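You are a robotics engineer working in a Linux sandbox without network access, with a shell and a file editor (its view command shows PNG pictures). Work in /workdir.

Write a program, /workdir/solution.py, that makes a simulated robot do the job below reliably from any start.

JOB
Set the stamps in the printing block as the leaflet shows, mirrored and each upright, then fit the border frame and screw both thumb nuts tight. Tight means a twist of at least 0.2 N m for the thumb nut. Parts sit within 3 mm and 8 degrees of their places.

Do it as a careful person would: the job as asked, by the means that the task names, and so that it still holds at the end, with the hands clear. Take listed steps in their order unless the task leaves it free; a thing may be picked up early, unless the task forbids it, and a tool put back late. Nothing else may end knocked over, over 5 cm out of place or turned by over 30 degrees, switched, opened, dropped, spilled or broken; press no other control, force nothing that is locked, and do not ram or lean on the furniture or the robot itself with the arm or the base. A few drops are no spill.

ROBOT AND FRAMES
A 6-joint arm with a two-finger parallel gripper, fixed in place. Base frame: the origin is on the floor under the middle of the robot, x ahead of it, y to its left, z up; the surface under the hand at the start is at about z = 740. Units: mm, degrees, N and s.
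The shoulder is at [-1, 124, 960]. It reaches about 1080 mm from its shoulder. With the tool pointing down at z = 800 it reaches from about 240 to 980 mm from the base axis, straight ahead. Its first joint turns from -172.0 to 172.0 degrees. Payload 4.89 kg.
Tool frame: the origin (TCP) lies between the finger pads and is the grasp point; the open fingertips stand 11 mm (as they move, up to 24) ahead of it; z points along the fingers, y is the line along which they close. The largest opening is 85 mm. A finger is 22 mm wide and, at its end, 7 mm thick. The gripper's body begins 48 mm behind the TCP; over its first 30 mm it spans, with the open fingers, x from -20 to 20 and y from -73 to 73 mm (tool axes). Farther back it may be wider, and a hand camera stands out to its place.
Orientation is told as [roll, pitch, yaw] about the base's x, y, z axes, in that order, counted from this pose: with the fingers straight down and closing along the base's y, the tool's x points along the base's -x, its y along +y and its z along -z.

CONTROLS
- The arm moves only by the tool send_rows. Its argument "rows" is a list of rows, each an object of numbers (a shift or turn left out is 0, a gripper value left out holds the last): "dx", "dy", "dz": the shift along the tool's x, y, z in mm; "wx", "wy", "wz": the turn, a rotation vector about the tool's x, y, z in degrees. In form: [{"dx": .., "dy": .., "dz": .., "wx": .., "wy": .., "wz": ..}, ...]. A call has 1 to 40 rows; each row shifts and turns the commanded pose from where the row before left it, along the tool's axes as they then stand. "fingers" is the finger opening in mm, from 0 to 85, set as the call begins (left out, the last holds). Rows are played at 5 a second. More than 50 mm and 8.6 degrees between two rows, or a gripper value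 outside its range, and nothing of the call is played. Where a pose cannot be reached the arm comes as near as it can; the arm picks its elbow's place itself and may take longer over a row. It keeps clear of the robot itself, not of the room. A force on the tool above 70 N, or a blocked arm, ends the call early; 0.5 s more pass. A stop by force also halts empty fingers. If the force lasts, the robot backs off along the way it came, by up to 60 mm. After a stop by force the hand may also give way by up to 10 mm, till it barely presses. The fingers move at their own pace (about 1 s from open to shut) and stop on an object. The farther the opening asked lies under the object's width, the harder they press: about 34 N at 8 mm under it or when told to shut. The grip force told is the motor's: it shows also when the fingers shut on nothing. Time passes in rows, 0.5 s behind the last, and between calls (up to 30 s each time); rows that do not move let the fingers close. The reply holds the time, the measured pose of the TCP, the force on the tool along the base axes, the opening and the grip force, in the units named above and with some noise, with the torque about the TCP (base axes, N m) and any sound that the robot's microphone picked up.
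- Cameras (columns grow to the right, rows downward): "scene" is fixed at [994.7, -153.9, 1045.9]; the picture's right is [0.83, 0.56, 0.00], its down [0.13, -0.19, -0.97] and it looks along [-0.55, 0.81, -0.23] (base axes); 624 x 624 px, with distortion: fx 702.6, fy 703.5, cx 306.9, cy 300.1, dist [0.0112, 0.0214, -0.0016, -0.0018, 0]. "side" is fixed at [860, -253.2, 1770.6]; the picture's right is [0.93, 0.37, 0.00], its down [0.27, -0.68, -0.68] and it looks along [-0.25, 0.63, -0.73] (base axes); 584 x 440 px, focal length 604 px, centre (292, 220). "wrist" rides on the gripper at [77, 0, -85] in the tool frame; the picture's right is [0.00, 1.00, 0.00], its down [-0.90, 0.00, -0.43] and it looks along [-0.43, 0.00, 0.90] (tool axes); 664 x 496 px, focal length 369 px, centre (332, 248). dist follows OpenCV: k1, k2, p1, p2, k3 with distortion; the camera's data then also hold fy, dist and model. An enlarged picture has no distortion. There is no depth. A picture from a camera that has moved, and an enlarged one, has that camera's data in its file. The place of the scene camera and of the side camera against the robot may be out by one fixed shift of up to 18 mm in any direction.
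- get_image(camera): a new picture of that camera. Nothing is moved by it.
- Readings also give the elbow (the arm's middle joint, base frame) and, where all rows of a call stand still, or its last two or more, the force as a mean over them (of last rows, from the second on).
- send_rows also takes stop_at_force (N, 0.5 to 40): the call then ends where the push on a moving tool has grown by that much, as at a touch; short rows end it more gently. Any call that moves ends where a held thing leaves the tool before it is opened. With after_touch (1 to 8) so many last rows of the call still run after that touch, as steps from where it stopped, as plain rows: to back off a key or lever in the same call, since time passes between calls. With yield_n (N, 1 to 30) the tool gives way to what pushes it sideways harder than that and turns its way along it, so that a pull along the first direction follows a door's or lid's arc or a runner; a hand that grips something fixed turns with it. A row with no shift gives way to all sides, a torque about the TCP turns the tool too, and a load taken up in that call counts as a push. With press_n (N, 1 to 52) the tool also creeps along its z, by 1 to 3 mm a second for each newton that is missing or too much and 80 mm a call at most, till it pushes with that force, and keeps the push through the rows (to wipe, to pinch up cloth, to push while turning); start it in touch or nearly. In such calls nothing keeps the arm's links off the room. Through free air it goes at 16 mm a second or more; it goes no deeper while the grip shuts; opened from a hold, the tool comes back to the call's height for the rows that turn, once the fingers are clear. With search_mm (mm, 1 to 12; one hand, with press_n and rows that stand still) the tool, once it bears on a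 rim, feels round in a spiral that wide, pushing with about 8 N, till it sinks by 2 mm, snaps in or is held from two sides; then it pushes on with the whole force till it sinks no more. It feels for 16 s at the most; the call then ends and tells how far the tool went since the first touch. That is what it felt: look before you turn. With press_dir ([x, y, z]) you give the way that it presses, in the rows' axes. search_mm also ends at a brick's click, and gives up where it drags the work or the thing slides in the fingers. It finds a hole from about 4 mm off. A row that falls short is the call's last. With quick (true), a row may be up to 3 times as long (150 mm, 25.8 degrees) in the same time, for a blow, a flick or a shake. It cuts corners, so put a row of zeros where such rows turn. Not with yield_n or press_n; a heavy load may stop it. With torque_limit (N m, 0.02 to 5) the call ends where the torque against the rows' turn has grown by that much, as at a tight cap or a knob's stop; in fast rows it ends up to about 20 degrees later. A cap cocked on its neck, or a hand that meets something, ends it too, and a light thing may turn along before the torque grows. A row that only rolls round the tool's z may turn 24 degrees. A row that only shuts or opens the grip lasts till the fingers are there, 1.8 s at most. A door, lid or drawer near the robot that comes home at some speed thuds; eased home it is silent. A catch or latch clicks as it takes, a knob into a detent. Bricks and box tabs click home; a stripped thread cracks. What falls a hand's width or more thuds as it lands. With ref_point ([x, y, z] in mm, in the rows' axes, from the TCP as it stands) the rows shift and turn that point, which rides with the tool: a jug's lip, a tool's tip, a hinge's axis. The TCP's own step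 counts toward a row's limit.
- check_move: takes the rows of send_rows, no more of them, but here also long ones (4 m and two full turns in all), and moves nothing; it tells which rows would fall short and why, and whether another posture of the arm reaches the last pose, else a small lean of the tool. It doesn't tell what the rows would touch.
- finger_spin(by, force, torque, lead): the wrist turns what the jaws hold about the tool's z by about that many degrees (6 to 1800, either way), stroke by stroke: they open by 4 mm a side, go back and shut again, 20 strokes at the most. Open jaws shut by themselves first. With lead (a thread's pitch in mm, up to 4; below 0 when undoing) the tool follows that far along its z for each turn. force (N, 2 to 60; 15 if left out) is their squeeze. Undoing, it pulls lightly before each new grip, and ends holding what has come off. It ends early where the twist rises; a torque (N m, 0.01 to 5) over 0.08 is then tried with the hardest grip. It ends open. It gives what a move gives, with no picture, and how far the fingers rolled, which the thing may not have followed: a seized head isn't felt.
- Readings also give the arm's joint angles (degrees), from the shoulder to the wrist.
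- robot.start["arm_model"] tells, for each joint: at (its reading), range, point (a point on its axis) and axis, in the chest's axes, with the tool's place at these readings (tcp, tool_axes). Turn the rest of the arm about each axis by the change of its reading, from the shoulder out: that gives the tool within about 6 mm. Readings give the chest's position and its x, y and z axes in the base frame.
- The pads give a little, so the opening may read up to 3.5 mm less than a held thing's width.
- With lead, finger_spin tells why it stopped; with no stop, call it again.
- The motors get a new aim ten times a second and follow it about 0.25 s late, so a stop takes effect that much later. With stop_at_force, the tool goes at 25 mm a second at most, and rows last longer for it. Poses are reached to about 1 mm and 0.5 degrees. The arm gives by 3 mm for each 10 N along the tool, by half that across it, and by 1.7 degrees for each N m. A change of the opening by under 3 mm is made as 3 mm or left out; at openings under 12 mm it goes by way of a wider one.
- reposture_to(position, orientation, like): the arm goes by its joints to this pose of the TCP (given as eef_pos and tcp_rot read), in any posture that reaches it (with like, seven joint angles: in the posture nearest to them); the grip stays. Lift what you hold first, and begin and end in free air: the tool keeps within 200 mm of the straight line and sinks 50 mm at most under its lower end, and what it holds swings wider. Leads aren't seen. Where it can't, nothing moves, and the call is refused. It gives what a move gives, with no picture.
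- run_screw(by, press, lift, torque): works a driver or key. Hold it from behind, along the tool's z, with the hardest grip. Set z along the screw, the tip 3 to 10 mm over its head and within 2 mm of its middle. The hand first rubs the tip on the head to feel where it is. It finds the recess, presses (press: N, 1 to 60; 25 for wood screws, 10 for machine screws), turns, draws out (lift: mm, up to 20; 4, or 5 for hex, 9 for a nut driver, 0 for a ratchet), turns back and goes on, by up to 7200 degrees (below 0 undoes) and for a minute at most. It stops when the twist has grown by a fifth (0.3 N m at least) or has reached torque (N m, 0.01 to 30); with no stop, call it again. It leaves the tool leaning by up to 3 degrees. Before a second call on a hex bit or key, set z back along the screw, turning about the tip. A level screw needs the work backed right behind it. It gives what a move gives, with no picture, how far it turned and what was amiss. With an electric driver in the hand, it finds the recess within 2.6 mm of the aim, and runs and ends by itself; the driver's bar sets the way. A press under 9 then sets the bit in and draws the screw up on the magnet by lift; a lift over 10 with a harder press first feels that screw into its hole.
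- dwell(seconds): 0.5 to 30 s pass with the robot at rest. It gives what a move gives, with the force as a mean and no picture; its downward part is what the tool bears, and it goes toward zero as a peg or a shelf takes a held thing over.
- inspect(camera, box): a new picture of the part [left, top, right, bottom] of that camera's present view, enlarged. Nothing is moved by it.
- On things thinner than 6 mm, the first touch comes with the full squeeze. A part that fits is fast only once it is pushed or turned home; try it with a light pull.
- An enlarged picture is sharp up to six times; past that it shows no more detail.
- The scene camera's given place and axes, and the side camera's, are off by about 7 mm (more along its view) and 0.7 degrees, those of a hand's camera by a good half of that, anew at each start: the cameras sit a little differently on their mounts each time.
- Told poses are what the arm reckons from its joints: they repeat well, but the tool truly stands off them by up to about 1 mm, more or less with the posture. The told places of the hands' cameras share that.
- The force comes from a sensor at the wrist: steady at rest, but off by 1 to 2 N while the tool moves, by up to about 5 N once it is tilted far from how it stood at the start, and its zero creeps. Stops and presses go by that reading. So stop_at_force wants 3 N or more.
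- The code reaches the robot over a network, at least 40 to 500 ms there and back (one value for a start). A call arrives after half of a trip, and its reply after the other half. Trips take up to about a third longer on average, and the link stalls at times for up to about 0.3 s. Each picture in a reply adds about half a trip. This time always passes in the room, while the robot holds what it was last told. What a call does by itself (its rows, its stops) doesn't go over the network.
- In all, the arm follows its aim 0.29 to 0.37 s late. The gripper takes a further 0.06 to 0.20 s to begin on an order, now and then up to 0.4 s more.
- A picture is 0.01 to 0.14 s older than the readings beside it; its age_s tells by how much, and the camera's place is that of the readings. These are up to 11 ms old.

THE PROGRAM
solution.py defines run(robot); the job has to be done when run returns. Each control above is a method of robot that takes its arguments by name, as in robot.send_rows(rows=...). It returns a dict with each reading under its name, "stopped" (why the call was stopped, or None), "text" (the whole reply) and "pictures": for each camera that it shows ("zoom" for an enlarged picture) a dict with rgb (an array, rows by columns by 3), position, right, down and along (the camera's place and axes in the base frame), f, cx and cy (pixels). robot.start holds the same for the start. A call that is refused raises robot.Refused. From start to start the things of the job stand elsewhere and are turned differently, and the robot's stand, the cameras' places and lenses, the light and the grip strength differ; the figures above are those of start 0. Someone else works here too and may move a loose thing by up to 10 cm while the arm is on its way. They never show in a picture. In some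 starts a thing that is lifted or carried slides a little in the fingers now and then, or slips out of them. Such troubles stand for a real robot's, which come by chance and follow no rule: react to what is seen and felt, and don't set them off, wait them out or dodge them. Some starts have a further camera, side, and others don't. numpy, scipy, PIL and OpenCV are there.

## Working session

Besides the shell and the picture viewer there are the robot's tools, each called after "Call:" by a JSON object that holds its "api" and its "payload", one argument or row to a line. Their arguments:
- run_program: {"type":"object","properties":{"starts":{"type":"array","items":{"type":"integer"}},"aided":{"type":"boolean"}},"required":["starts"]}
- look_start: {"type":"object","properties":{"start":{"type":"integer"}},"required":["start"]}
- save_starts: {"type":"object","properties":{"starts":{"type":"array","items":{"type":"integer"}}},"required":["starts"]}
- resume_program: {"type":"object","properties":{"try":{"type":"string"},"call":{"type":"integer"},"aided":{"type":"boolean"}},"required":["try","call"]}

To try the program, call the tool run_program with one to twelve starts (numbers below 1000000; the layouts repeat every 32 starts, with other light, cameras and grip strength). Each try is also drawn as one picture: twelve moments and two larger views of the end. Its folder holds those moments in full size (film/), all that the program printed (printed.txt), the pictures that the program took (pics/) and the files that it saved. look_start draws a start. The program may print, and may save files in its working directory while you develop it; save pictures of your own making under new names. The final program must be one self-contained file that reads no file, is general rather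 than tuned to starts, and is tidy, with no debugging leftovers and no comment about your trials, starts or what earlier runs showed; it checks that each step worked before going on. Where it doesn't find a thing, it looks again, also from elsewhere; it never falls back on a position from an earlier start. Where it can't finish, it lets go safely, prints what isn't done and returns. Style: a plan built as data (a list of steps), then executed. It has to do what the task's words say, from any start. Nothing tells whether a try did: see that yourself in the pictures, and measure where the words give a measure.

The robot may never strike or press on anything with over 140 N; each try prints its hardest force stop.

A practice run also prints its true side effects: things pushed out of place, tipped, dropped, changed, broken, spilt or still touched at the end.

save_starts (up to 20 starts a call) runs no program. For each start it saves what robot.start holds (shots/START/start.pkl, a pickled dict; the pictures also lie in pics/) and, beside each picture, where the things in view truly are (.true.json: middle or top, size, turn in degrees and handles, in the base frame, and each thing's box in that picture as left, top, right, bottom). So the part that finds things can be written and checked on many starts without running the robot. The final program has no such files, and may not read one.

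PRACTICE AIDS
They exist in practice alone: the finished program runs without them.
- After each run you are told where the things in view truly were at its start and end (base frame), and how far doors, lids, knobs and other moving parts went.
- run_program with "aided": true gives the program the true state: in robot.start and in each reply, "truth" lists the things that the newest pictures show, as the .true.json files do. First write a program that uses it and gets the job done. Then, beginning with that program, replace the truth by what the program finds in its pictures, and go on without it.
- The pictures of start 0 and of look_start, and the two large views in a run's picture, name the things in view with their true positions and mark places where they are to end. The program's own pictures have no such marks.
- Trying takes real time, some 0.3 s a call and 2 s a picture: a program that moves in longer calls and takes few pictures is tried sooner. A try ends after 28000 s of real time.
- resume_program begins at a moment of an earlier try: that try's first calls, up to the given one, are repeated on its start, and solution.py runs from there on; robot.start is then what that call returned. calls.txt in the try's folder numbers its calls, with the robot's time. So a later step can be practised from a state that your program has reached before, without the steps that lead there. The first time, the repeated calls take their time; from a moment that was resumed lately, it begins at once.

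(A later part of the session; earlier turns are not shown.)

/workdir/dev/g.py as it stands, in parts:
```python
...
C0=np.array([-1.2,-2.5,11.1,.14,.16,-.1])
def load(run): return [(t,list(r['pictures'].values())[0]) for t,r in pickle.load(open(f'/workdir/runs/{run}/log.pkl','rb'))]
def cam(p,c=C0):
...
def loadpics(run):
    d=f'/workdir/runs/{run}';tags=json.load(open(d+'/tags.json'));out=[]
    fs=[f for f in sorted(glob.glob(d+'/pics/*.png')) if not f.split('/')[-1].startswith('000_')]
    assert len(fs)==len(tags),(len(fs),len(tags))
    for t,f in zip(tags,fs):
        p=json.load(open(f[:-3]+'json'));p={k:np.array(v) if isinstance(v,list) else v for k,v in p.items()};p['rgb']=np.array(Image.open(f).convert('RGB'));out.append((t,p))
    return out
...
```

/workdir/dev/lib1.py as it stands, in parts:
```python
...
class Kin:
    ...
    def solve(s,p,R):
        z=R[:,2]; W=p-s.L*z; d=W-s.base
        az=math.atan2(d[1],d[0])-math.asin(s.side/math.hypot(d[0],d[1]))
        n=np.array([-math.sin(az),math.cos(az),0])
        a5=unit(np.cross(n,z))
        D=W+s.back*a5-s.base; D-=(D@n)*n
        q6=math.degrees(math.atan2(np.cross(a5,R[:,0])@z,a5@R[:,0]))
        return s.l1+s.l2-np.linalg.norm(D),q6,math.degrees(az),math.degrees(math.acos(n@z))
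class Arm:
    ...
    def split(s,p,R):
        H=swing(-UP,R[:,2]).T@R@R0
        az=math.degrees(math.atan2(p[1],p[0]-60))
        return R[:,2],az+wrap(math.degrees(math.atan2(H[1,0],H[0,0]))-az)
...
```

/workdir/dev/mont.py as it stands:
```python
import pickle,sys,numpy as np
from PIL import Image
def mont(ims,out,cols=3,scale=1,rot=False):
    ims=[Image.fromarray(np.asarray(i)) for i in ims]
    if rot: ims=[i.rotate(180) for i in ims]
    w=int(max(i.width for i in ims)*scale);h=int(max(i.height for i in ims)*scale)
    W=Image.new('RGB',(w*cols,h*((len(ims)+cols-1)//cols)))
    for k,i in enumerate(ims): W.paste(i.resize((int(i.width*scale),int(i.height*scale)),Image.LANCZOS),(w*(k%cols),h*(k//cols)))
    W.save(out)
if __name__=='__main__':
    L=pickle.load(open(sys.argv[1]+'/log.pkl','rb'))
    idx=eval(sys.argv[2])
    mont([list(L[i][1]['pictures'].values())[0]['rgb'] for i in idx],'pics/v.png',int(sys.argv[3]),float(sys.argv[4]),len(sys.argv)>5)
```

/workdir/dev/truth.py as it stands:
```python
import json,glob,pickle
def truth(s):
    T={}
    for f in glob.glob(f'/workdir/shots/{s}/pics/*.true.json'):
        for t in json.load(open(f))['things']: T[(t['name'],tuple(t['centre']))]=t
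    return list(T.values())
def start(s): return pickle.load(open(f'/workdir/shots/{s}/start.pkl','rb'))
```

View /workdir/pics/v.png

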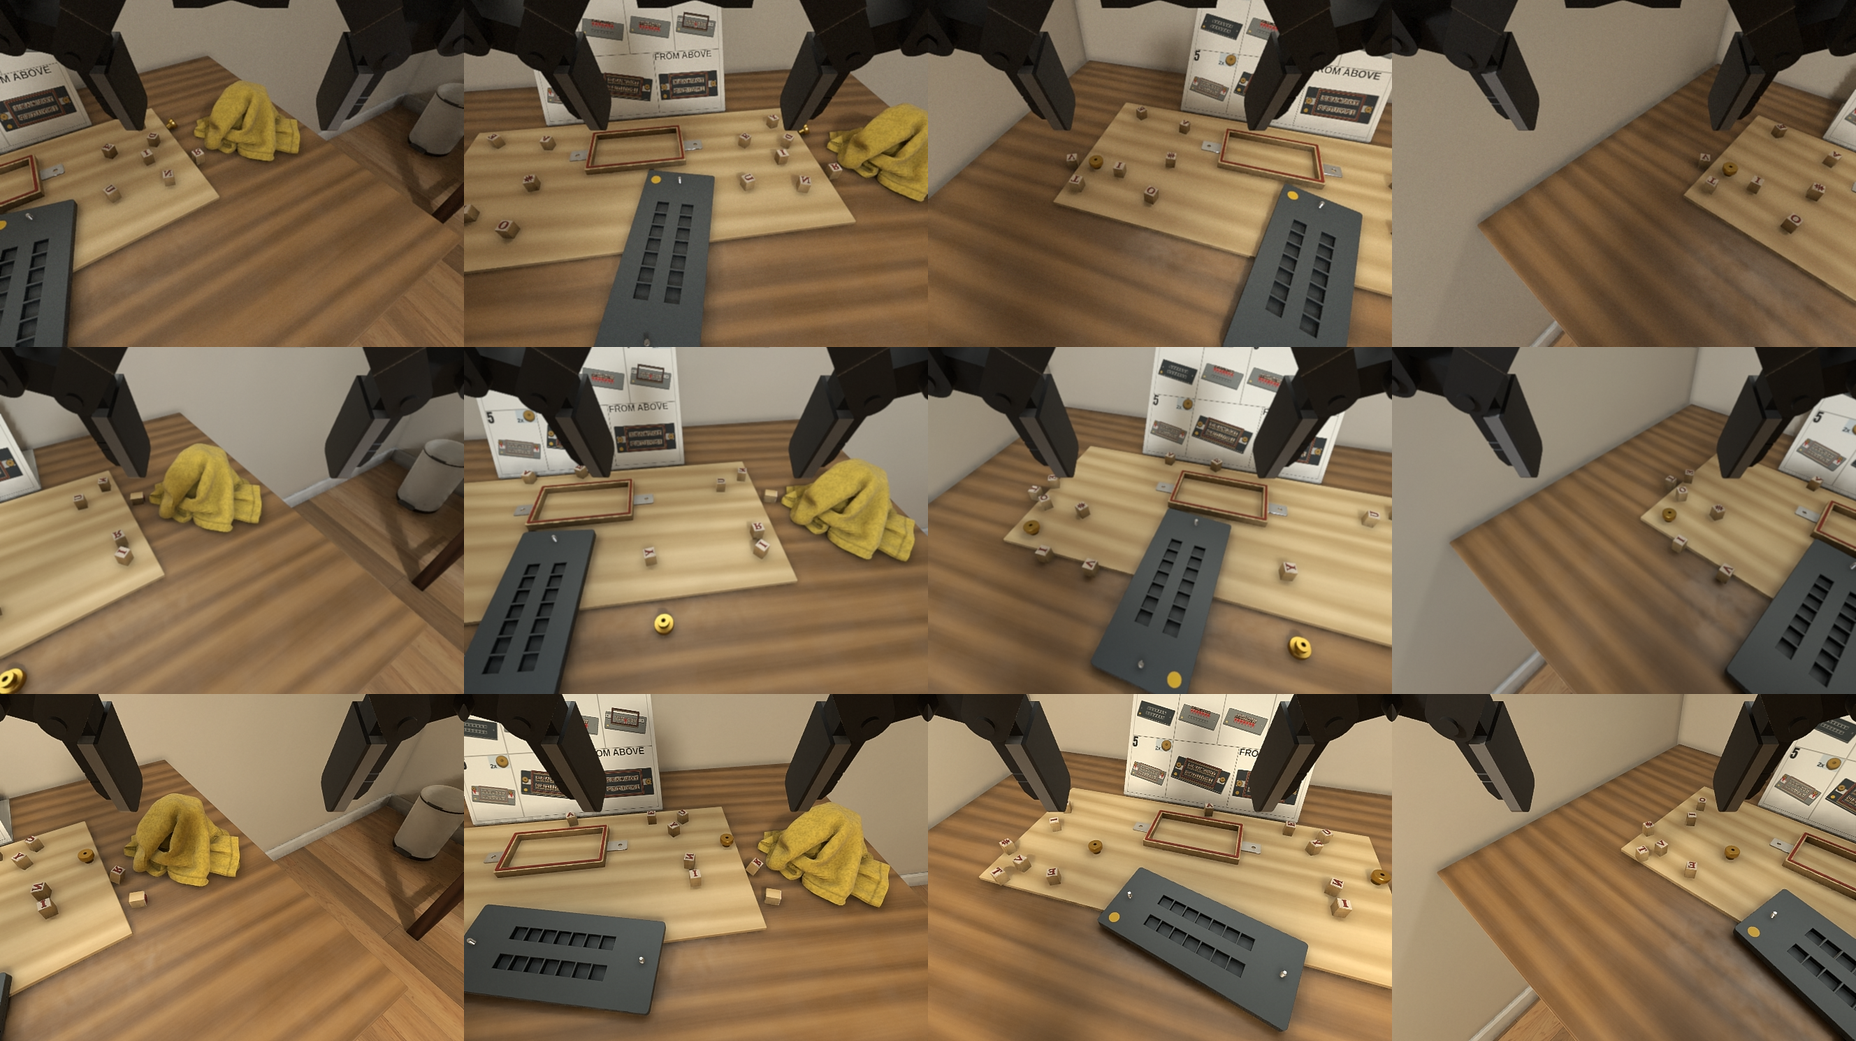

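```bash
cd /workdir/dev; python3 - <<'E'
from g import *
L=load('006_start0'); print([(i,t) for i,(t,p) in enumerate(L)])
L=load('008_start0'); print([(i,t) for i,(t,p) in enumerate(L)])
L=load('007_start0'); print([(i,t) for i,(t,p) in enumerate(L)])
ims=[]
for s,k in ((4,20),(13,28),(24,28),(29,28),(10,14),(9,14)):
    P=[p for t,p in loadpics(f'011_start{s}') if t=='fine']
    ims+=[P[k-2]['rgb']]
mont(ims,'../pics/v.png',3,0.9,True)
E
```

```text
[(0, 'hand'), (1, 'hand'), (2, 'hand'), (3, 'hand'), (4, 'hand'), (5, 'hand'), (6, 'stamps'), (7, 'stampz'), (8, 'stamps'), (9, 'stampz'), (10, 'stamps'), (11, 'stampz'), (12, 'stamps'), (13, 'stampz'), (14, 'stamps'), (15, 'stampz'), (16, 'stamps'), (17, 'stampz'), (18, 'stamps'), (19, 'stampz'), (20, 'frame'), (21, 'framez'), (22, 'framez'), (23, 'frame'), (24, 'framez'), (25, 'framez'), (26, 'frame'), (27, 'framez'), (28, 'framez')]
[(0, 'fheld'), (1, 'fover'), (2, ''), (3, 's'), (4, 'fin'), (5, 'fout'), (6, 'nheld'), (7, 'nz'), (8, 'nover'), (9, 'nz'), (10, 'nz'), (11, 'nz'), (12, 'end')]
[(0, 'block'), (1, 'blockz'), (2, 'block'), (3, 'blockz'), (4, 'block'), (5, 'blockz'), (6, 'block'), (7, 'blockz'), (8, 'block'), (9, 'blockz'), (10, 'block'), (11, 'blockz'), (12, 'nut'), (13, 'nutz'), (14, 'nut'), (15, 'nutz'), (16, 'nut'), (17, 'nutz'), (18, 'nut'), (19, 'nutz'), (20, 'pre'), (21, 'prez'), (22, 'held'), (23, 'heldz'), (24, 'over'), (25, 'overz'), (26, 'in'), (27, 'inz'), (28, 'out'), (29, 'outz')]
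```

View /workdir/pics/v.png

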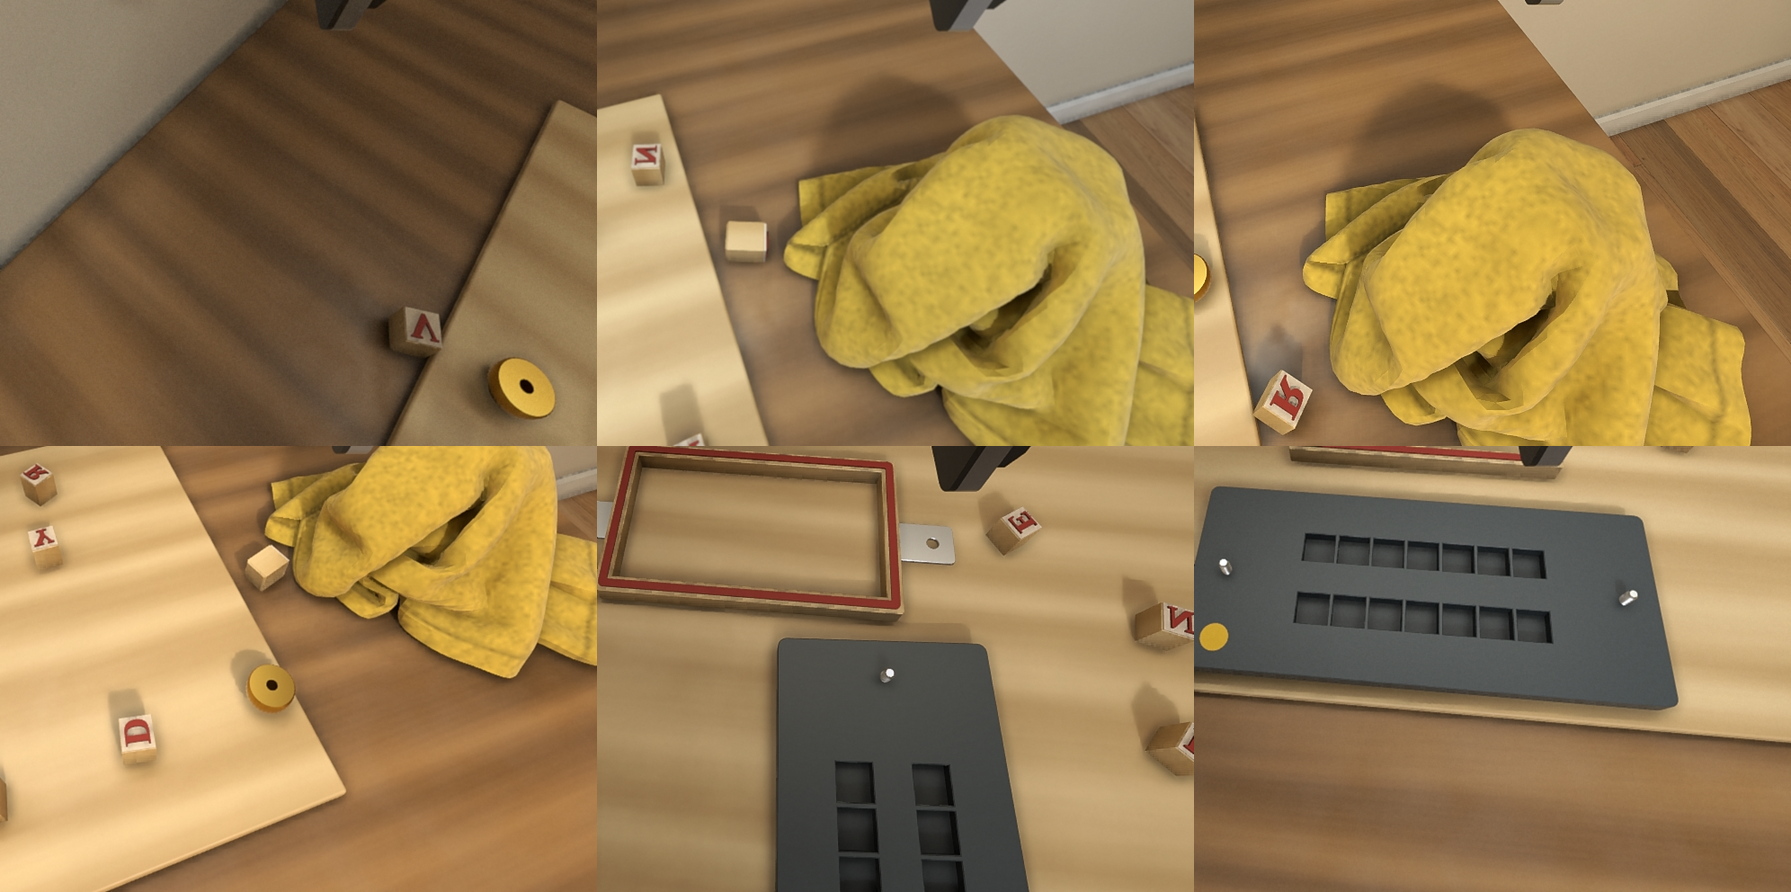

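```bash
mkdir -p /workdir/src; cd /workdir/src; cat > p1_geometry.py <<'E'
"""Set the stamps in the printing block, fit the border frame and tighten both thumb nuts.

Units are mm, degrees and N. A pose is a 4 x 4 matrix in the base frame. Everything is found
with the wrist camera, by fitting the known shapes of the parts to the edges in its pictures.
"""
import itertools
import math
from dataclasses import dataclass

import cv2
import numpy as np
from scipy import ndimage
from scipy.spatial.transform import Rotation

# ---------------------------------------------------------------- the job and its parts

LEAFLET = ("ERA*UOY", "DETIVNI")  # rows seen from above, the block's yellow dot at bottom left
TIGHT = 0.3  # N m, with a margin over the 0.2 asked

BLOCK_SIZE = (280.0, 120.0, 14.0)
POCKET_PITCH, POCKET_ROW, POCKET_SIDE, POCKET_DEPTH = 21.6, 20.0, 19.5, 8.0
DOT_AT, DOT_RADIUS = (-119.2, -42.0), 8.2
STUD_X, STUD_RADIUS, STUD_HEIGHT = 119.3, 3.0, 12.0
STAMP_SIDE, STAMP_FOOT, STAMP_WOOD, STAMP_PLATE, STAMP_TOP = 18.0, -12.0, 11.0, 12.2, 13.5
NUT_HEAD, NUT_COLLAR, NUT_BORE, NUT_HALF = 13.2, 7.5, 3.25, 10.0
WALL_X, WALL_Y, WALL_THICK, WALL_HEIGHT, FRAME_HEIGHT = 88.6, 50.9, 10.0, 14.5, 16.0
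TAB_END, TAB_WIDTH, TAB_THICK, TAB_HOLE = 133.0, 27.0, 2.0, 4.15
BOARD_THICK = 8.0

#GLYPHS#

# ---------------------------------------------------------------- geometry

EX, EY, UP = np.eye(3)
POINTING_DOWN = np.diag([-1.0, 1.0, -1.0])


def unit(v):
    v = np.asarray(v, float)
    return v / np.maximum(np.linalg.norm(v, axis=-1, keepdims=True), 1e-12)


def wrap(angle):
    return (angle + 180) % 360 - 180


def bearing(v):
    return math.degrees(math.atan2(v[1], v[0]))


def level(angle):
    """The level unit vector with this bearing."""
    return np.array([math.cos(math.radians(angle)), math.sin(math.radians(angle)), 0.0])


def angle_between(a, b):
    return math.degrees(math.atan2(np.linalg.norm(np.cross(a, b)), np.dot(a, b)))


def spin(vector):
    """The turn by a rotation vector in degrees."""
    return Rotation.from_rotvec(vector, degrees=True).as_matrix()


def spin_of(rotation):
    return Rotation.from_matrix(rotation).as_rotvec(degrees=True)


def swing(a, b):
    """The shortest turn that takes direction a to direction b."""
    return spin(unit(np.cross(a, b)) * angle_between(a, b))


def rigid(at=(0, 0, 0), rotation=np.eye(3)):
    pose = np.eye(4)
    pose[:3, :3], pose[:3, 3] = rotation, at
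    return pose


def inverse(pose):
    return np.linalg.inv(pose)


def placed(pose, points):
    return np.asarray(points) @ pose[:3, :3].T + pose[:3, 3]


def shifted(pose, by):
    return rigid(pose[:3, 3] + by, pose[:3, :3])


def twisted(pose, twist, axes=np.eye(3)):
    """The pose shifted by twist[:3] and turned about its origin by twist[3:]."""
    return rigid(pose[:3, 3] + axes @ twist[:3], spin(axes @ twist[3:]) @ pose[:3, :3])


def apart(a, b):
    """Distance and angle between two poses."""
    return np.linalg.norm(a[:3, 3] - b[:3, 3]), np.linalg.norm(spin_of(a[:3, :3].T @ b[:3, :3]))


def rectangle(half_x, half_y, x=0.0, y=0.0):
    return np.array([[-1, -1], [1, -1], [1, 1], [-1, 1]]) * [half_x, half_y] + [x, y]


def circle(radius, x=0.0, y=0.0, corners=24):
    angles = np.arange(corners) * 2 * np.pi / corners
    return np.c_[np.cos(angles), np.sin(angles)] * radius * (1 + 3.3 / corners ** 2) + [x, y]


def at_height(outline, z):
    return np.c_[outline, np.full(len(outline), z)]


def centred(stop, step):
    """Evenly spaced values from -stop to stop, with zero among them."""
    return np.linspace(-stop, stop, 2 * round(stop / step) + 1)


# ---------------------------------------------------------------- shapes

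ANY, REDDER, YELLOWER, LIGHTER = np.zeros(3), unit([2, -1, -1]), unit([1, 1, -2]), unit([1, 1, 1])
EDGE = np.dtype([("at", float, 3), ("along", float, 3), ("faces", float, (2, 3)),
                 ("round", bool), ("tint", float, 3), ("relief", float)])


def edge(a, b, step, faces=(UP, UP), is_round=False, tint=ANY, relief=0.0, trim=0.0):
    """Points on the edge a-b between two faces; tint is the change of colour towards its right."""
    length = np.linalg.norm(b - a)
    count = max(1, round((length - 2 * trim) / step))
    places = trim + (np.arange(count) + 0.5) / count * (length - 2 * trim)
    points = np.zeros(count, EDGE)
    points["at"], points["along"] = a + places[:, None] * unit(b - a), unit(b - a)
    points["faces"], points["round"], points["tint"], points["relief"] = faces, is_round, tint, relief
    return points


def marking(outline, z, step, outside=ANY, relief=0.0, trim=0.0):
    """The edge points of a figure on an upward face, its outline running anticlockwise."""
    ring = at_height(outline, z)
    return np.concatenate([edge(a, b, step, tint=outside, relief=relief, trim=trim)
                           for a, b in zip(ring, np.roll(ring, -1, 0))])


class Prism:
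    """A convex outline, drawn out along z."""

    def __init__(self, outline, low, high):
        self.low, self.high = at_height(outline, low), at_height(outline, high)
        self.corners = np.vstack([self.low, self.high])
        self.sides = unit(np.cross(np.roll(self.low, -1, 0) - self.low, UP))
        self.normals = np.vstack([self.sides, UP, -UP])
        self.offsets = np.r_[(self.sides * self.low).sum(1), high, -low]

    def edges(self, step, trim=0.0):
        is_round, parts = len(self.sides) > 4, []
        for k, side in enumerate(self.sides):
            following = (k + 1) % len(self.sides)
            parts.append(edge(self.high[k], self.high[following], step, (side, UP), trim=trim))
            parts.append(edge(self.low[k], self.low[following], step, (side, -UP), trim=trim))
            if np.linalg.norm(self.high[k] - self.low[k]) > 2 * trim + step / 2:
                parts.append(edge(self.low[k], self.high[k], step, (side, self.sides[k - 1]),
                                  is_round, trim=trim))
        return np.concatenate(parts)

    def hides(self, points, eye, grown):
        """Which points lie behind the prism, grown by so much, as seen from the eye."""
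        depth = self.offsets + grown - points @ self.normals.T
        rate = (eye - points) @ self.normals.T
        crossing = depth / np.where(abs(rate) < 1e-9, 1e-9, rate)
        enters = np.where(rate <= -1e-9, crossing, 0).max(1)
        leaves = np.where(rate > -1e-9, crossing, 1).min(1)
        return np.maximum(enters, 0) < np.minimum(leaves, 1)


class Shape:
    def __init__(self, solids, edges=(), radius=None):
        self.solids = solids
        self.edges = np.concatenate(edges) if len(edges) else np.zeros(0, EDGE)
        self.corners = np.vstack([solid.corners for solid in solids])
        self.radius = np.linalg.norm(self.corners, axis=1).max()


def pocket_centre(row, column):
    return (column - 3) * POCKET_PITCH, POCKET_ROW * (1 - 2 * row)


def block_shape():
    """Origin: the middle of the top face."""
    slab = Prism(rectangle(BLOCK_SIZE[0] / 2, BLOCK_SIZE[1] / 2), -BLOCK_SIZE[2], 0)
    studs = [Prism(circle(STUD_RADIUS, x, corners=8), 0, STUD_HEIGHT) for x in (-STUD_X, STUD_X)]
    rim = slab.edges(8, trim=10)
    pockets = [marking(rectangle(POCKET_SIDE / 2, POCKET_SIDE / 2, *pocket_centre(row, column)),
                       0, 5, LIGHTER, trim=2) for row in range(2) for column in range(7)]
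    dot = marking(circle(DOT_RADIUS, *DOT_AT), 0, 3, -YELLOWER)
    return Shape([slab, *studs], [rim[rim["at"][:, 2] == 0], dot, *pockets])


def frame_shape():
    """Origin: the middle of the underside."""
    half, solids, edges = WALL_THICK / 2, [], []
    for sign in (-1, 1):
        solids += [Prism(rectangle(WALL_X + half, half, 0, sign * WALL_Y), 0, WALL_HEIGHT),
                   Prism(rectangle(half, WALL_Y + half, sign * WALL_X, 0), 0, WALL_HEIGHT)]
        tab = rectangle((TAB_END - WALL_X) / 2, TAB_WIDTH / 2, sign * (TAB_END + WALL_X) / 2)
        solids.append(Prism(tab, 0, TAB_THICK))
        edges += [marking(tab, TAB_THICK, 4, trim=3),
                  marking(circle(TAB_HOLE, sign * STUD_X, corners=12), TAB_THICK, 3)]
        line = rectangle(WALL_X + sign * 2.5, WALL_Y + sign * 2.5)[::sign]
        edges.append(marking(line, FRAME_HEIGHT, 4, -REDDER, FRAME_HEIGHT - WALL_HEIGHT, trim=3))
    return Shape(solids, edges)


def glyph_outlines(letter):
    return [np.array(ring.split(), float).reshape(-1, 2) / 10 for ring in GLYPHS[letter].split("/")]


def stamp_shape(letter=None):
    """Origin: the middle of the body; z runs towards the letter and y towards the letter's head."""
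    body = Prism(rectangle(STAMP_SIDE / 2, STAMP_SIDE / 2), STAMP_FOOT, STAMP_PLATE)
    edges = [body.edges(2, trim=1.5)]
    for ring in glyph_outlines(letter) if letter else ():
        edges.append(marking(ring, STAMP_TOP, 1.2, -REDDER, STAMP_TOP - STAMP_PLATE))
    return Shape([body], edges)


def nut_shape():
    """Origin: where head and collar meet; z runs towards the head."""
    head, collar = Prism(circle(NUT_HEAD), 0, NUT_HALF), Prism(circle(NUT_COLLAR), -NUT_HALF, 0)
    mouth = marking(circle(NUT_BORE, corners=12), NUT_HALF, 2, LIGHTER)
    other_mouth = mouth.copy()
    for field in ("at", "along", "faces"):
        other_mouth[field] *= [1, -1, -1]
    return Shape([head, collar], [head.edges(2.5), collar.edges(2.5), mouth, other_mouth])


def fingertip(opening):
    """How far the fingertips stand ahead of the TCP."""
    return float(np.interp(opening, [0, 18, 30, 50, 85], [24.3, 24.2, 23.5, 20.9, 11.0]))


def hand_shape(opening):
    """The gripper with its camera, in the tool frame."""
    tip, gap = fingertip(opening), opening / 2
    solids = [Prism(rectangle(21, 16, 82.5), -121, -86), Prism(rectangle(12, 20, -46), -125, -85),
              Prism(rectangle(38, 45), -125, -70), Prism(rectangle(20, 66), -80, -48),
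              Prism(circle(42, corners=8), -200, -105)]
    for sign in (-1, 1):
        solids += [Prism(rectangle(11, 3.5, 0, sign * (gap + 3.5)), tip - 38, tip),
                   Prism(rectangle(11, 7, 0, sign * (gap + 7)), tip - 38, tip - 6),
                   Prism(rectangle(20, 17, 0, sign * (gap + 17)), -48, tip - 38)]
    return Shape(solids)


BLOCK, FRAME, NUT = block_shape(), frame_shape(), nut_shape()
STAMPS = {letter: stamp_shape(letter) for letter in (None, *GLYPHS)}


@dataclass(eq=False)
class Thing:
    kind: str
    shape: Shape
    pose: np.ndarray
    letter: str = None
    fitted: bool = False

    @property
    def at(self):
        return self.pose[:3, 3]

    @property
    def axis(self):
        return self.pose[:3, 2]


E
cat > p2_fit.py <<'E'
# ---------------------------------------------------------------- fitting shapes to pictures

class View:
    """A picture from the wrist camera. The lens tells how that camera truly sits on the hand."""

    def __init__(self, picture, lens, opening):
        self.told = rigid(picture["position"], np.array([picture[k] for k in ("right", "down", "along")]).T)
        self.lens, self.focal = lens, picture["f"]
        self.centre = np.array([picture["cx"], picture["cy"]]) - 0.5
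        self.size = np.array(picture["rgb"].shape[1::-1])
        self.colour = cv2.GaussianBlur(np.log(picture["rgb"].astype(np.float32) + 16), (0, 0), 0.8)
        self.tool = self.told @ inverse(lens.nominal)
        self.hand = hand_shape(opening)

    @property
    def pose(self):
        return self.told @ self.lens.error

    @property
    def eye(self):
        return self.pose[:3, 3]

    def project(self, points):
        local = placed(inverse(self.pose), points)
        return local[..., :2] / np.maximum(local[..., 2:], 1e-3) * self.focal + self.centre

    def sample(self, points):
        """The logarithm of the colours seen at a grid of points."""
        pixels = self.project(points).astype(np.float32)
        return cv2.remap(self.colour, pixels, None, cv2.INTER_LINEAR, borderMode=cv2.BORDER_REPLICATE)

    def frames(self, points, border=4):
        pixels = self.project(points)
        return ((pixels > border) & (pixels < self.size - 1 - border)).all(-1)

    def shows(self, points, others=()):
        """Which points are in the picture and not behind the hand or other things."""
        seen = self.frames(points)
        for shape, pose in [(self.hand, self.tool)] + [(thing.shape, thing.pose) for thing in others]:
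            seen &= ~hidden(shape, pose, points, self.eye, 0.8)
        return seen


@dataclass
class Lens:
    nominal: np.ndarray  # the camera in the tool frame, as told
    error: np.ndarray  # the true camera in the frame of the told one


def hidden(shape, pose, points, eye, grown):
    points, eye = placed(inverse(pose), points), placed(inverse(pose), eye)
    return np.any([solid.hides(points, eye, grown) for solid in shape.solids], 0)


def visible_edges(shape, pose, eye):
    """The shape's edge points that can be seen from the eye, in the shape's own frame."""
    local_eye = placed(inverse(pose), eye)
    rays = unit(local_eye - shape.edges["at"])
    facing = np.einsum("nfi,ni->nf", shape.edges["faces"], rays)
    keep = np.where(shape.edges["round"], facing.prod(1) < 0, facing.max(1) > 0.1)
    points = shape.edges[keep].copy()
    flank_seen = (np.cross(points["along"], UP) * rays[keep]).sum(1) > 0
    points["at"] -= np.outer(points["relief"] * flank_seen, UP)
    return points[~hidden(shape, np.eye(4), points["at"], local_eye, -0.3)]


def measure_edges(view, shape, pose, others, reach):
    """For each edge point: its place, the way across it, and the offset and contrast of the edge seen."""
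    points = visible_edges(shape, pose, view.eye)
    points = points[view.shows(placed(pose, points["at"]), others)] if len(points) else points
    at, along = placed(pose, points["at"]), points["along"] @ pose[:3, :3].T
    if not len(at):
        return at, along, np.zeros(0), np.zeros(0)
    across = unit(np.cross(along, view.eye - at))
    pixel = np.linalg.norm(view.eye - at, axis=1).mean() / view.focal
    reach = max(reach, 2.5 * pixel)
    step = max(0.7 * pixel, reach / 30)
    offsets = centred(reach + 2 * step, step)
    step = offsets[1] - offsets[0]
    line = at[:, None] + offsets[:, None] * across[:, None]
    profile = np.mean([view.sample(line + k * max(0.2, pixel) * along[:, None]) for k in (-2, -1, 0, 1, 2)], 0)
    blur = max(1.0, reach / step / 12)
    slope = 3.2 * blur * ndimage.gaussian_filter1d(profile, blur, axis=1, order=1, mode="nearest")
    contrast = np.where(points["tint"].any(1)[:, None], np.einsum("nki,ni->nk", slope, points["tint"]),
                        np.linalg.norm(slope, axis=2))
    before, here, after = contrast[:, :-2], contrast[:, 1:-1], contrast[:, 2:]
    peaks = np.where((here > before) & (here >= after), np.maximum(here, 0), 0)
    best = (np.sqrt(peaks) * np.exp(-(offsets[1:-1] / reach) ** 2)).argmax(1)
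    rows = np.arange(len(at))
    before, here, after = before[rows, best], here[rows, best], after[rows, best]
    fine = np.clip(0.5 * (after - before) / np.maximum(2 * here - before - after, 1e-6), -0.5, 0.5)
    return at, across, offsets[best + 1] + fine * step, peaks[rows, best]


FREE = (20, 20, 20, 20, 20, 20)
RESTING = (20, 20, 0.02, 0.02, 0.02, 20)


def refine(shape, pose, views, reaches, freedom=FREE, others=(), axes=np.eye(3), calibrate=False):
    """Moves the pose, within its freedom, till the shape's edges meet those in the views.

    Each view may be a little off by itself. With calibrate, the lens is fitted too.
    Returns the pose and the share of the edge points in view that found their edge.
    """
    lens, start, lens_start = views[0].lens, pose, views[0].lens.error
    play = (0.25, 0.25, 0.25, 0.02, 0.02, 0.02) if len(views) > 1 else (1e-3,) * 6
    spread = np.r_[freedom, (15, 15, 15, 1, 1, 1) if calibrate else (1e-4,) * 6, play * len(views)]
    x, share = np.zeros(len(spread)), 0.0
    for reach in reaches:
        slopes, offsets, weights = [], [], []
        for k, view in enumerate(views):
            own = slice(12 + 6 * k, 18 + 6 * k)
            at, across, offset, contrast = measure_edges(view, shape, twisted(pose, x[own]), others, reach)
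            turning = np.radians(np.cross(at - pose[:3, 3], across))
            slope, camera = np.zeros((len(at), len(x))), view.pose[:3, :3]
            slope[:, :6] = np.c_[across @ axes, turning @ axes]
            slope[:, 6:12] = -np.c_[across @ camera, np.radians(np.cross(at - view.eye, across)) @ camera]
            slope[:, own] = np.c_[across, turning]
            slopes.append(slope)
            offsets.append(offset)
            weights.append(np.clip(contrast / 0.04 - 0.6, 0, 1))
        slope, offset, weight = np.vstack(slopes), np.concatenate(offsets), np.concatenate(weights)
        if weight.sum() < 10:
            return pose, 0.0
        change = np.zeros(len(x))
        for scale in np.geomspace(reach / 2, max(0.15, reach / 6), 6):
            trust = weight / (1 + ((offset - slope @ change) / scale) ** 2) ** 2 / 0.3 ** 2
            change = np.linalg.solve(slope.T @ (trust[:, None] * slope) + np.diag(spread ** -2.0),
                                     slope.T @ (trust * offset) - x / spread ** 2)
        x += change
        pose = twisted(start, x[:6], axes)
        if calibrate:
            lens.error = twisted(lens_start, x[6:12], lens_start[:3, :3])
        share = float(np.mean(weight * np.exp(-((offset - slope @ change) / 0.5) ** 2)))
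    return pose, share


E
cat > /workdir/dev/dv.py <<'E'
import sys,glob,json,pickle,time,os
sys.path.insert(0,'/workdir/dev')
from PIL import Image
from mont import mont
from truth import truth,start
def source(upto=9):
    s=''.join(open(f).read() for f in sorted(glob.glob('/workdir/src/p*.py')) if int(os.path.basename(f)[1])<=upto)
    g=open('/workdir/src/glyphs.txt').read().strip() if os.path.exists('/workdir/src/glyphs.txt') else 'GLYPHS = {}'
    return s.replace('#GLYPHS#',g)
open('/tmp/_sol.py','w').write(source())
exec(compile(source(),'/tmp/_sol.py','exec'))
np.set_printoptions(precision=2,suppress=True,linewidth=170)
SURV=[1,3,4,7,9,10,13,14,19,24,29,31]
def rawpic(f):
    p=json.load(open(f[:-3]+'json'));p={k:np.array(v) if isinstance(v,list) else v for k,v in p.items()};p['rgb']=np.array(Image.open(f).convert('RGB'));return p
def loadpics(run):
    d=f'/workdir/runs/{run}';tags=json.load(open(d+'/tags.json'))
    fs=[f for f in sorted(glob.glob(d+'/pics/*.png')) if not f.split('/')[-1].startswith('000_')]
    return [(t,rawpic(f)) for t,f in zip(tags,fs)]
def loadlog(run): return [(t,list(r['pictures'].values())[0],r['arm']) for t,r in pickle.load(open(f'/workdir/runs/{run}/log.pkl','rb'))]
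A_=unit([-0.4303,0,0.9027]); NOMINAL=rigid([77,0,-85.],np.array([EY,np.cross(A_,EY),A_]).T)
def newlens(c=np.zeros(6)): return Lens(NOMINAL,twisted(np.eye(4),np.array(c,float)))
def tw(T): return np.r_[T[:3,3],spin_of(T[:3,:3])]
def rgb_of(c): return np.clip(np.exp(c)-16,0,255).astype(np.uint8)
def overlay(view,items,centre=None,half=None,out=400,hand=False,others=()):
    I=rgb_of(view.colour); M=np.array([[1.,0,0],[0,1,0]]); size=tuple(view.size)
    if centre is not None:
        c=view.project(centre); k=out/2/(half*view.focal/np.linalg.norm(view.eye-centre)); M=np.array([[-k,0,out/2+k*c[0]],[0,-k,out/2+k*c[1]]]); size=(out,out)
    I=cv2.warpAffine(I,M,size,flags=cv2.INTER_CUBIC)
    f=lambda X:view.project(X)@M[:,:2].T+M[:,2]
    for shape,pose in items:
        e=visible_edges(shape,pose,view.eye); X=placed(pose,e['at'])
        if len(X):
          for q in f(X[view.shows(X,others)]): cv2.circle(I,(int(q[0]*16),int(q[1]*16)),16,(0,255,255),-1,cv2.LINE_AA,4)
    if hand:
        for s in view.hand.solids:
            C=placed(view.tool,s.corners)
            if placed(inverse(view.pose),C)[:,2].min()>5: cv2.polylines(I,[cv2.convexHull(f(C).astype(np.int32))],True,(255,0,255),1)
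    return I
E
cd /workdir/dev; cat > t1.py <<'E'
from dv import *
cal={}
for s in SURV:
    t=[t for t in truth(s) if 'block' in t['name']][0]
    lens=newlens(); P=loadpics(f'011_start{s}'); V=[View(p,lens,85) for g,p in P if g in('cal','calz')]
    pose=rigid(np.array(t['centre'])+[2,-1,1],spin(UP*t['yaw'])); t0=time.time()
    pose,q=refine(BLOCK,pose,V[::2],[12,10,8,6,4,3],calibrate=True)
    pose,q2=refine(BLOCK,pose,V,[3,2,1.2,.8,.8],calibrate=True)
    print(s,t['centre'],t['yaw'],t['tilt'],pose[:3,3],round(bearing(pose[:3,0]),1),round(angle_between(pose[:3,2],UP),1),tw(lens.error),round(q,2),round(q2,2),round(time.time()-t0,1))
    cal[s]=(tw(lens.error),pose)
pickle.dump(cal,open('cal.pkl','wb'))
E
python3 t1.py
```

```text
1 [403.0, 419.0, 759.0] -5.0 2 [403.8  419.22 760.35] -4.7 2.4 [  2.43  -0.55 -10.48  -0.29   0.31   0.13] 0.0 0.0 0.1
3 [453.0, 394.0, 761.0] 154.0 0 [453.79 393.89 762.69] 153.8 0.2 [-4.26  1.85  1.44  0.2  -0.03  0.11] 0.73 0.78 0.3
4 [476.0, 367.0, 759.0] -150.0 2 [475.38 366.91 761.35] -149.6 2.4 [-0.33  0.5  -8.79  0.19  0.07 -0.05] 0.0 0.0 0.1
7 [461.0, 419.0, 761.0] -45.0 0 [461.01 417.82 762.55] -44.8 0.1 [-2.01 -1.24 -7.03  0.29  0.34  0.01] 0.0 0.0 0.1
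9 [567.0, 525.0, 761.0] -45.0 0 [567.78 524.87 762.82] -45.1 0.2 [-2.15  0.52  4.38  0.26 -0.23  0.18] 0.83 0.86 0.3
10 [478.0, 383.0, 759.0] 48.0 1 [478.56 384.19 765.13] 47.9 0.9 [ 0.97  5.83 -0.01 -0.43 -0.11  0.2 ] 0.0 0.0 0.1
13 [349.0, 502.0, 759.0] 41.0 3 [348.66 501.69 760.52] 40.4 2.5 [ 3.73  0.33 -4.44 -0.28 -0.34 -0.01] 0.0 0.0 0.1
14 [388.0, 449.0, 761.0] 148.0 0 [387.62 448.58 762.49] 147.6 0.1 [  2.69  -0.88 -11.04   0.16   0.33   0.13] 0.0 0.0 0.1
19 [365.0, 568.0, 758.0] -158.0 2 [365.39 567.9  759.95] -158.0 2.1 [-0.48  1.68  3.95 -0.14 -0.33 -0.01] 0.76 0.8 0.3
24 [374.0, 474.0, 760.0] -59.0 5 [373.81 473.8  761.35] -59.2 5.2 [ 0.05 -4.65 -1.21 -0.14 -0.1   0.11] 0.87 0.88 0.3
29 [487.0, 502.0, 759.0] 76.0 3 [486.83 502.04 761.86] 76.2 2.5 [ 1.19 -3.46 -2.84  0.13 -0.08  0.  ] 0.0 0.0 0.1
31 [488.0, 375.0, 757.0] 145.0 3 [488.06 374.6  759.32] 145.2 3.1 [-2.13 -1.24 -1.09 -0.14 -0.06  0.  ] 0.0 0.0 0.1
```

```bash
cd /workdir/src; python3 - <<'E'
s=open('p1_geometry.py').read()
s=s.replace('''    """The gripper with its camera, in the tool frame."""
    tip, gap = fingertip(opening), opening / 2
    solids = [Prism(rectangle(21, 16, 82.5), -121, -86), Prism(rectangle(12, 20, -46), -125, -85),
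              Prism(rectangle(38, 45), -125, -70), Prism(rectangle(20, 66), -80, -48),
              Prism(circle(42, corners=8), -200, -105)]
''','''    """The palm and the fingers, in the tool frame."""
    tip, gap = fingertip(opening), opening / 2
    solids = [Prism(rectangle(20, 66), -80, -48)]
''')
s=s.replace('''BLOCK, FRAME, NUT =''','''HAND_BODY = Shape([Prism(rectangle(21, 16, 82.5), -121, -86), Prism(rectangle(12, 20, -46), -125, -85),
                   Prism(rectangle(38, 45), -125, -70), Prism(circle(42, corners=8), -200, -105)])
BLOCK, FRAME, NUT =''')
open('p1_geometry.py','w').write(s)
E
cd ../dev; python3 t1.py; cat > t2.py <<'E'
from dv import *
lens=newlens([-1.2,-2.5,11.1,.14,.16,-.1])
L=loadlog('007_start0');M=loadlog('008_start0');H=loadlog('006_start0')
ims=[overlay(View(p,lens,a['width']),[],hand=True) for t,p,a in (L[20],L[24],L[28],M[1],M[8],L[0])]
print([a['width'] for t,p,a in (L[20],L[24],L[28],M[1],M[8],L[0])])
mont([np.clip(255*(i/255.)**.6,0,255).astype(np.uint8) for i in ims],'../pics/v.png',3,0.9)
E
python3 t2.py
```

```text
1 [403.0, 419.0, 759.0] -5.0 2 [403.71 419.29 760.85] -4.6 2.5 [  2.34   0.38 -11.53  -0.15   0.38  -0.  ] 0.82 0.85 0.3
3 [453.0, 394.0, 761.0] 154.0 0 [453.79 393.89 762.69] 153.8 0.2 [-4.26  1.85  1.44  0.2  -0.03  0.11] 0.73 0.78 0.3
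4 [476.0, 367.0, 759.0] -150.0 2 [475.34 367.   761.31] -149.7 2.4 [-0.19  0.76 -9.03  0.24  0.03  0.1 ] 0.76 0.82 0.3
7 [461.0, 419.0, 761.0] -45.0 0 [460.89 417.82 762.64] -44.9 0.2 [-1.95 -1.65 -7.61  0.22  0.31  0.05] 0.82 0.86 0.3
9 [567.0, 525.0, 761.0] -45.0 0 [567.78 524.87 762.82] -45.1 0.2 [-2.15  0.52  4.38  0.26 -0.23  0.18] 0.83 0.86 0.3
10 [478.0, 383.0, 759.0] 48.0 1 [477.05 382.52 761.37] 48.0 0.9 [ 0.83  5.19  4.24 -0.44 -0.02  0.15] 0.8 0.88 0.3
13 [349.0, 502.0, 759.0] 41.0 3 [348.54 501.88 760.71] 40.8 2.4 [ 3.41  0.93 -4.63 -0.2  -0.19 -0.33] 0.74 0.8 0.3
14 [388.0, 449.0, 761.0] 148.0 0 [387.35 448.72 762.69] 147.8 0.2 [  2.82  -1.07 -11.77   0.11   0.38  -0.08] 0.78 0.82 0.3
19 [365.0, 568.0, 758.0] -158.0 2 [365.39 567.9  759.95] -158.0 2.1 [-0.48  1.68  3.95 -0.14 -0.33 -0.01] 0.76 0.8 0.3
24 [374.0, 474.0, 760.0] -59.0 5 [373.81 473.8  761.35] -59.2 5.2 [ 0.05 -4.65 -1.21 -0.14 -0.1   0.11] 0.87 0.88 0.3
29 [487.0, 502.0, 759.0] 76.0 3 [486.76 502.   761.71] 76.2 2.5 [ 0.75 -3.63 -2.72  0.13  0.01 -0.02] 0.8 0.83 0.3
31 [488.0, 375.0, 757.0] 145.0 3 [487.98 374.47 759.59] 145.3 3.2 [-2.17 -1.16 -1.44 -0.15 -0.04 -0.06] 0.81 0.85 0.3
[31.4, 18.1, 24.1, 10.0, 26.3, 85.1]
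```

View /workdir/pics/v.png

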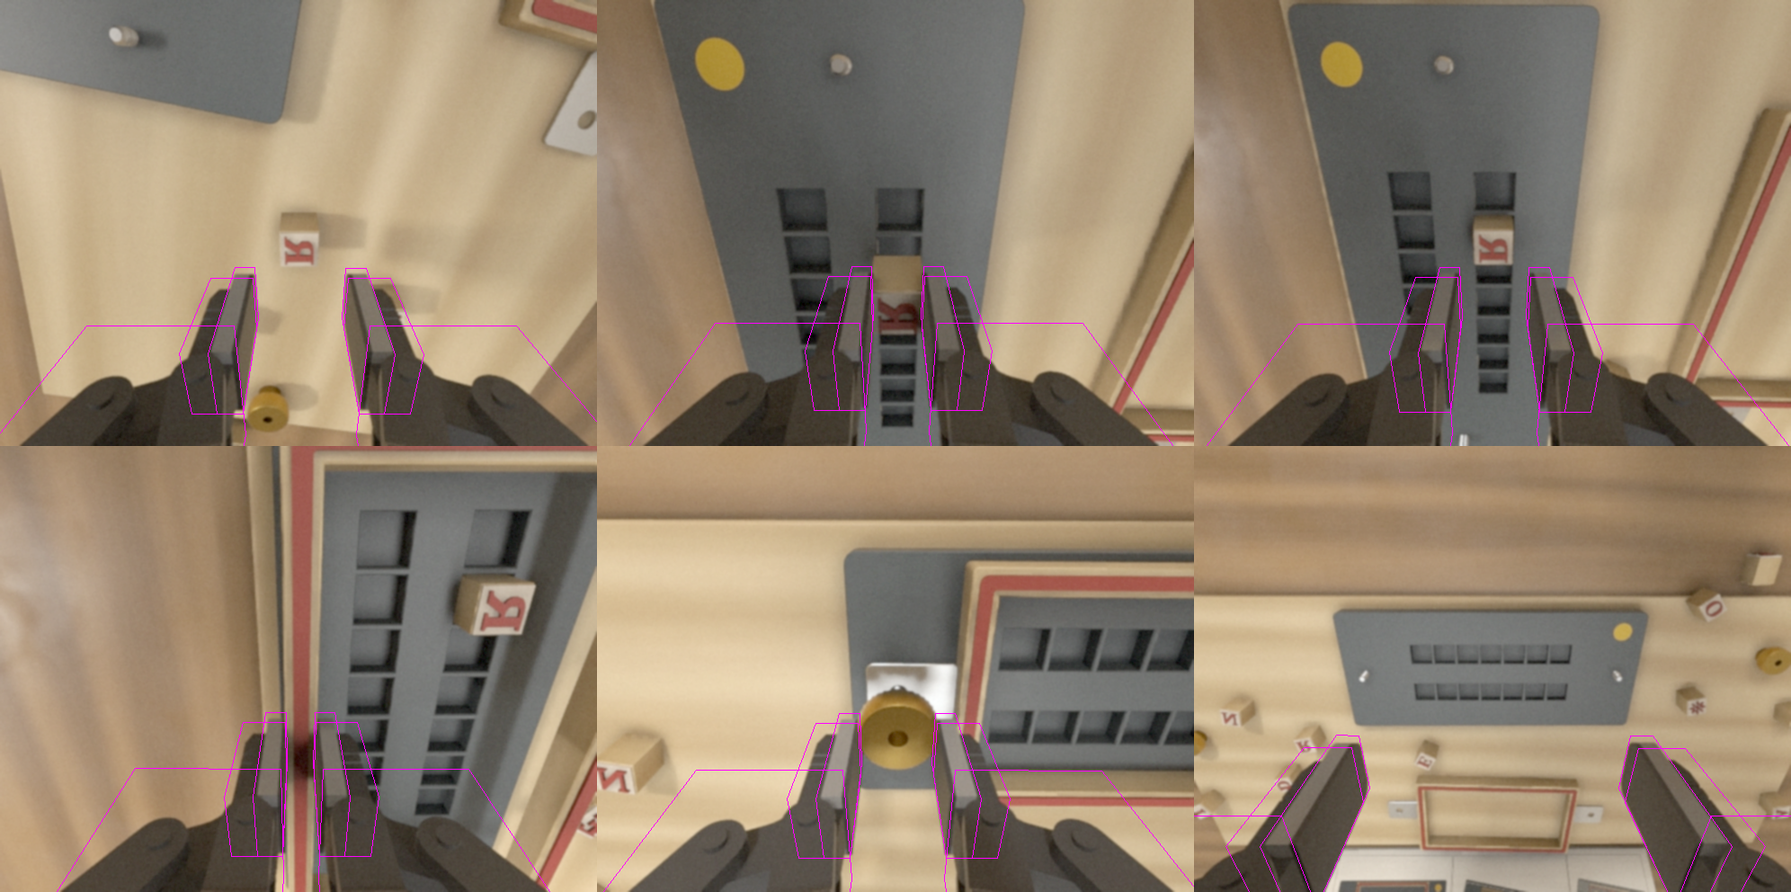

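```bash
cd /workdir/src; cat > p3_find.py <<'E'
# ---------------------------------------------------------------- finding things

class Grid:
    """A level raster round a centre, its rows along y and its columns along x."""

    def __init__(self, centre, half, step):
        self.step, self.corner = step, np.array(centre[:2]) - half
        self.xy = np.stack(np.meshgrid(*[c + np.arange(0, 2 * half, step) for c in self.corner]), -1)
        self.size = len(self.xy)

    def points(self, z):
        return np.dstack([self.xy, np.full(self.xy.shape[:2], z)])

    def cells(self, points):
        """Row and column of each point."""
        index = np.clip(np.rint((points[..., :2] - self.corner) / self.step).astype(int), 0, self.size - 1)
        return index[..., 1], index[..., 0]

    def covered(self, points, margin=0.0):
        """The cells within a margin of the points' convex hull."""
        hull = cv2.convexHull(((points[:, :2] - self.corner) / self.step * 16).astype(np.int32))
        mask = cv2.fillConvexPoly(np.zeros((self.size, self.size), np.uint8), hull, 1, shift=4)
        if margin:
            cv2.polylines(mask, [hull], True, 1, max(1, round(2 * margin / self.step)), shift=4)
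        return mask > 0

    def seen_by(self, view, z):
        coarse = self.points(z)[::6, ::6]
        seen = view.shows(coarse.reshape(-1, 3)).reshape(coarse.shape[:2])
        seen = ndimage.binary_erosion(seen, np.ones((3, 3)), border_value=1)
        return np.roll(seen.repeat(6, 0).repeat(6, 1), (-3, -3), (0, 1))[:self.size, :self.size]

    def mosaic(self, views, z):
        """The colours of the plane at this height, each from the view that sees it most steeply."""
        points = self.points(z)
        colour, best = np.zeros(points.shape, np.float32), np.zeros(points.shape[:2])
        for view in views:
            steepness = unit(view.eye - points)[..., 2] * self.seen_by(view, z)
            better = steepness > best
            colour[better], best[better] = view.sample(points)[better], steepness[better]
        return colour, best > 0


def redness(colour):
    return colour[..., 0] - colour[..., 1]


def yellowness(colour):
    return colour[..., 1] - colour[..., 2]


E
cd ../dev; cat > t3.py <<'E'
from dv import *
cal=pickle.load(open('cal.pkl','rb'));ims=[];row=[]
for s in (1,4,13,24,31,9):
    lens=newlens(cal[s][0]); P=loadpics(f'011_start{s}'); V=[View(p,lens,85) for g,p in P if g=='coarse']
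    G=Grid((540,500),620,4.); c,ok=G.mosaic(V,748)
    B=cal[s][1]; grey=np.median(c[G.covered(placed(B,BLOCK.corners*.9))&ok],0); print(s,rgb_of(grey),redness(grey).round(2),yellowness(grey).round(2))
    d=c-grey
    cm=lambda a,lo,hi:cv2.applyColorMap(np.clip((a-lo)/(hi-lo)*255*ok,0,255).astype(np.uint8),cv2.COLORMAP_TURBO)[::-1,:,::-1]
    row.append([rgb_of(c)[::-1],cm(redness(d),0,.8),cm(yellowness(d),0,1.2)])
mont([r[k] for k in range(3) for r in row],'../pics/v.png',6,1)
E
python3 t3.py
```

```text
1 [65 69 70] -0.05 -0.0
4 [73 76 72] -0.03 0.04
13 [73 76 74] -0.04 0.02
24 [81 84 80] -0.03 0.04
31 [75 73 67] 0.03 0.07
9 [56 57 55] -0.02 0.04
```

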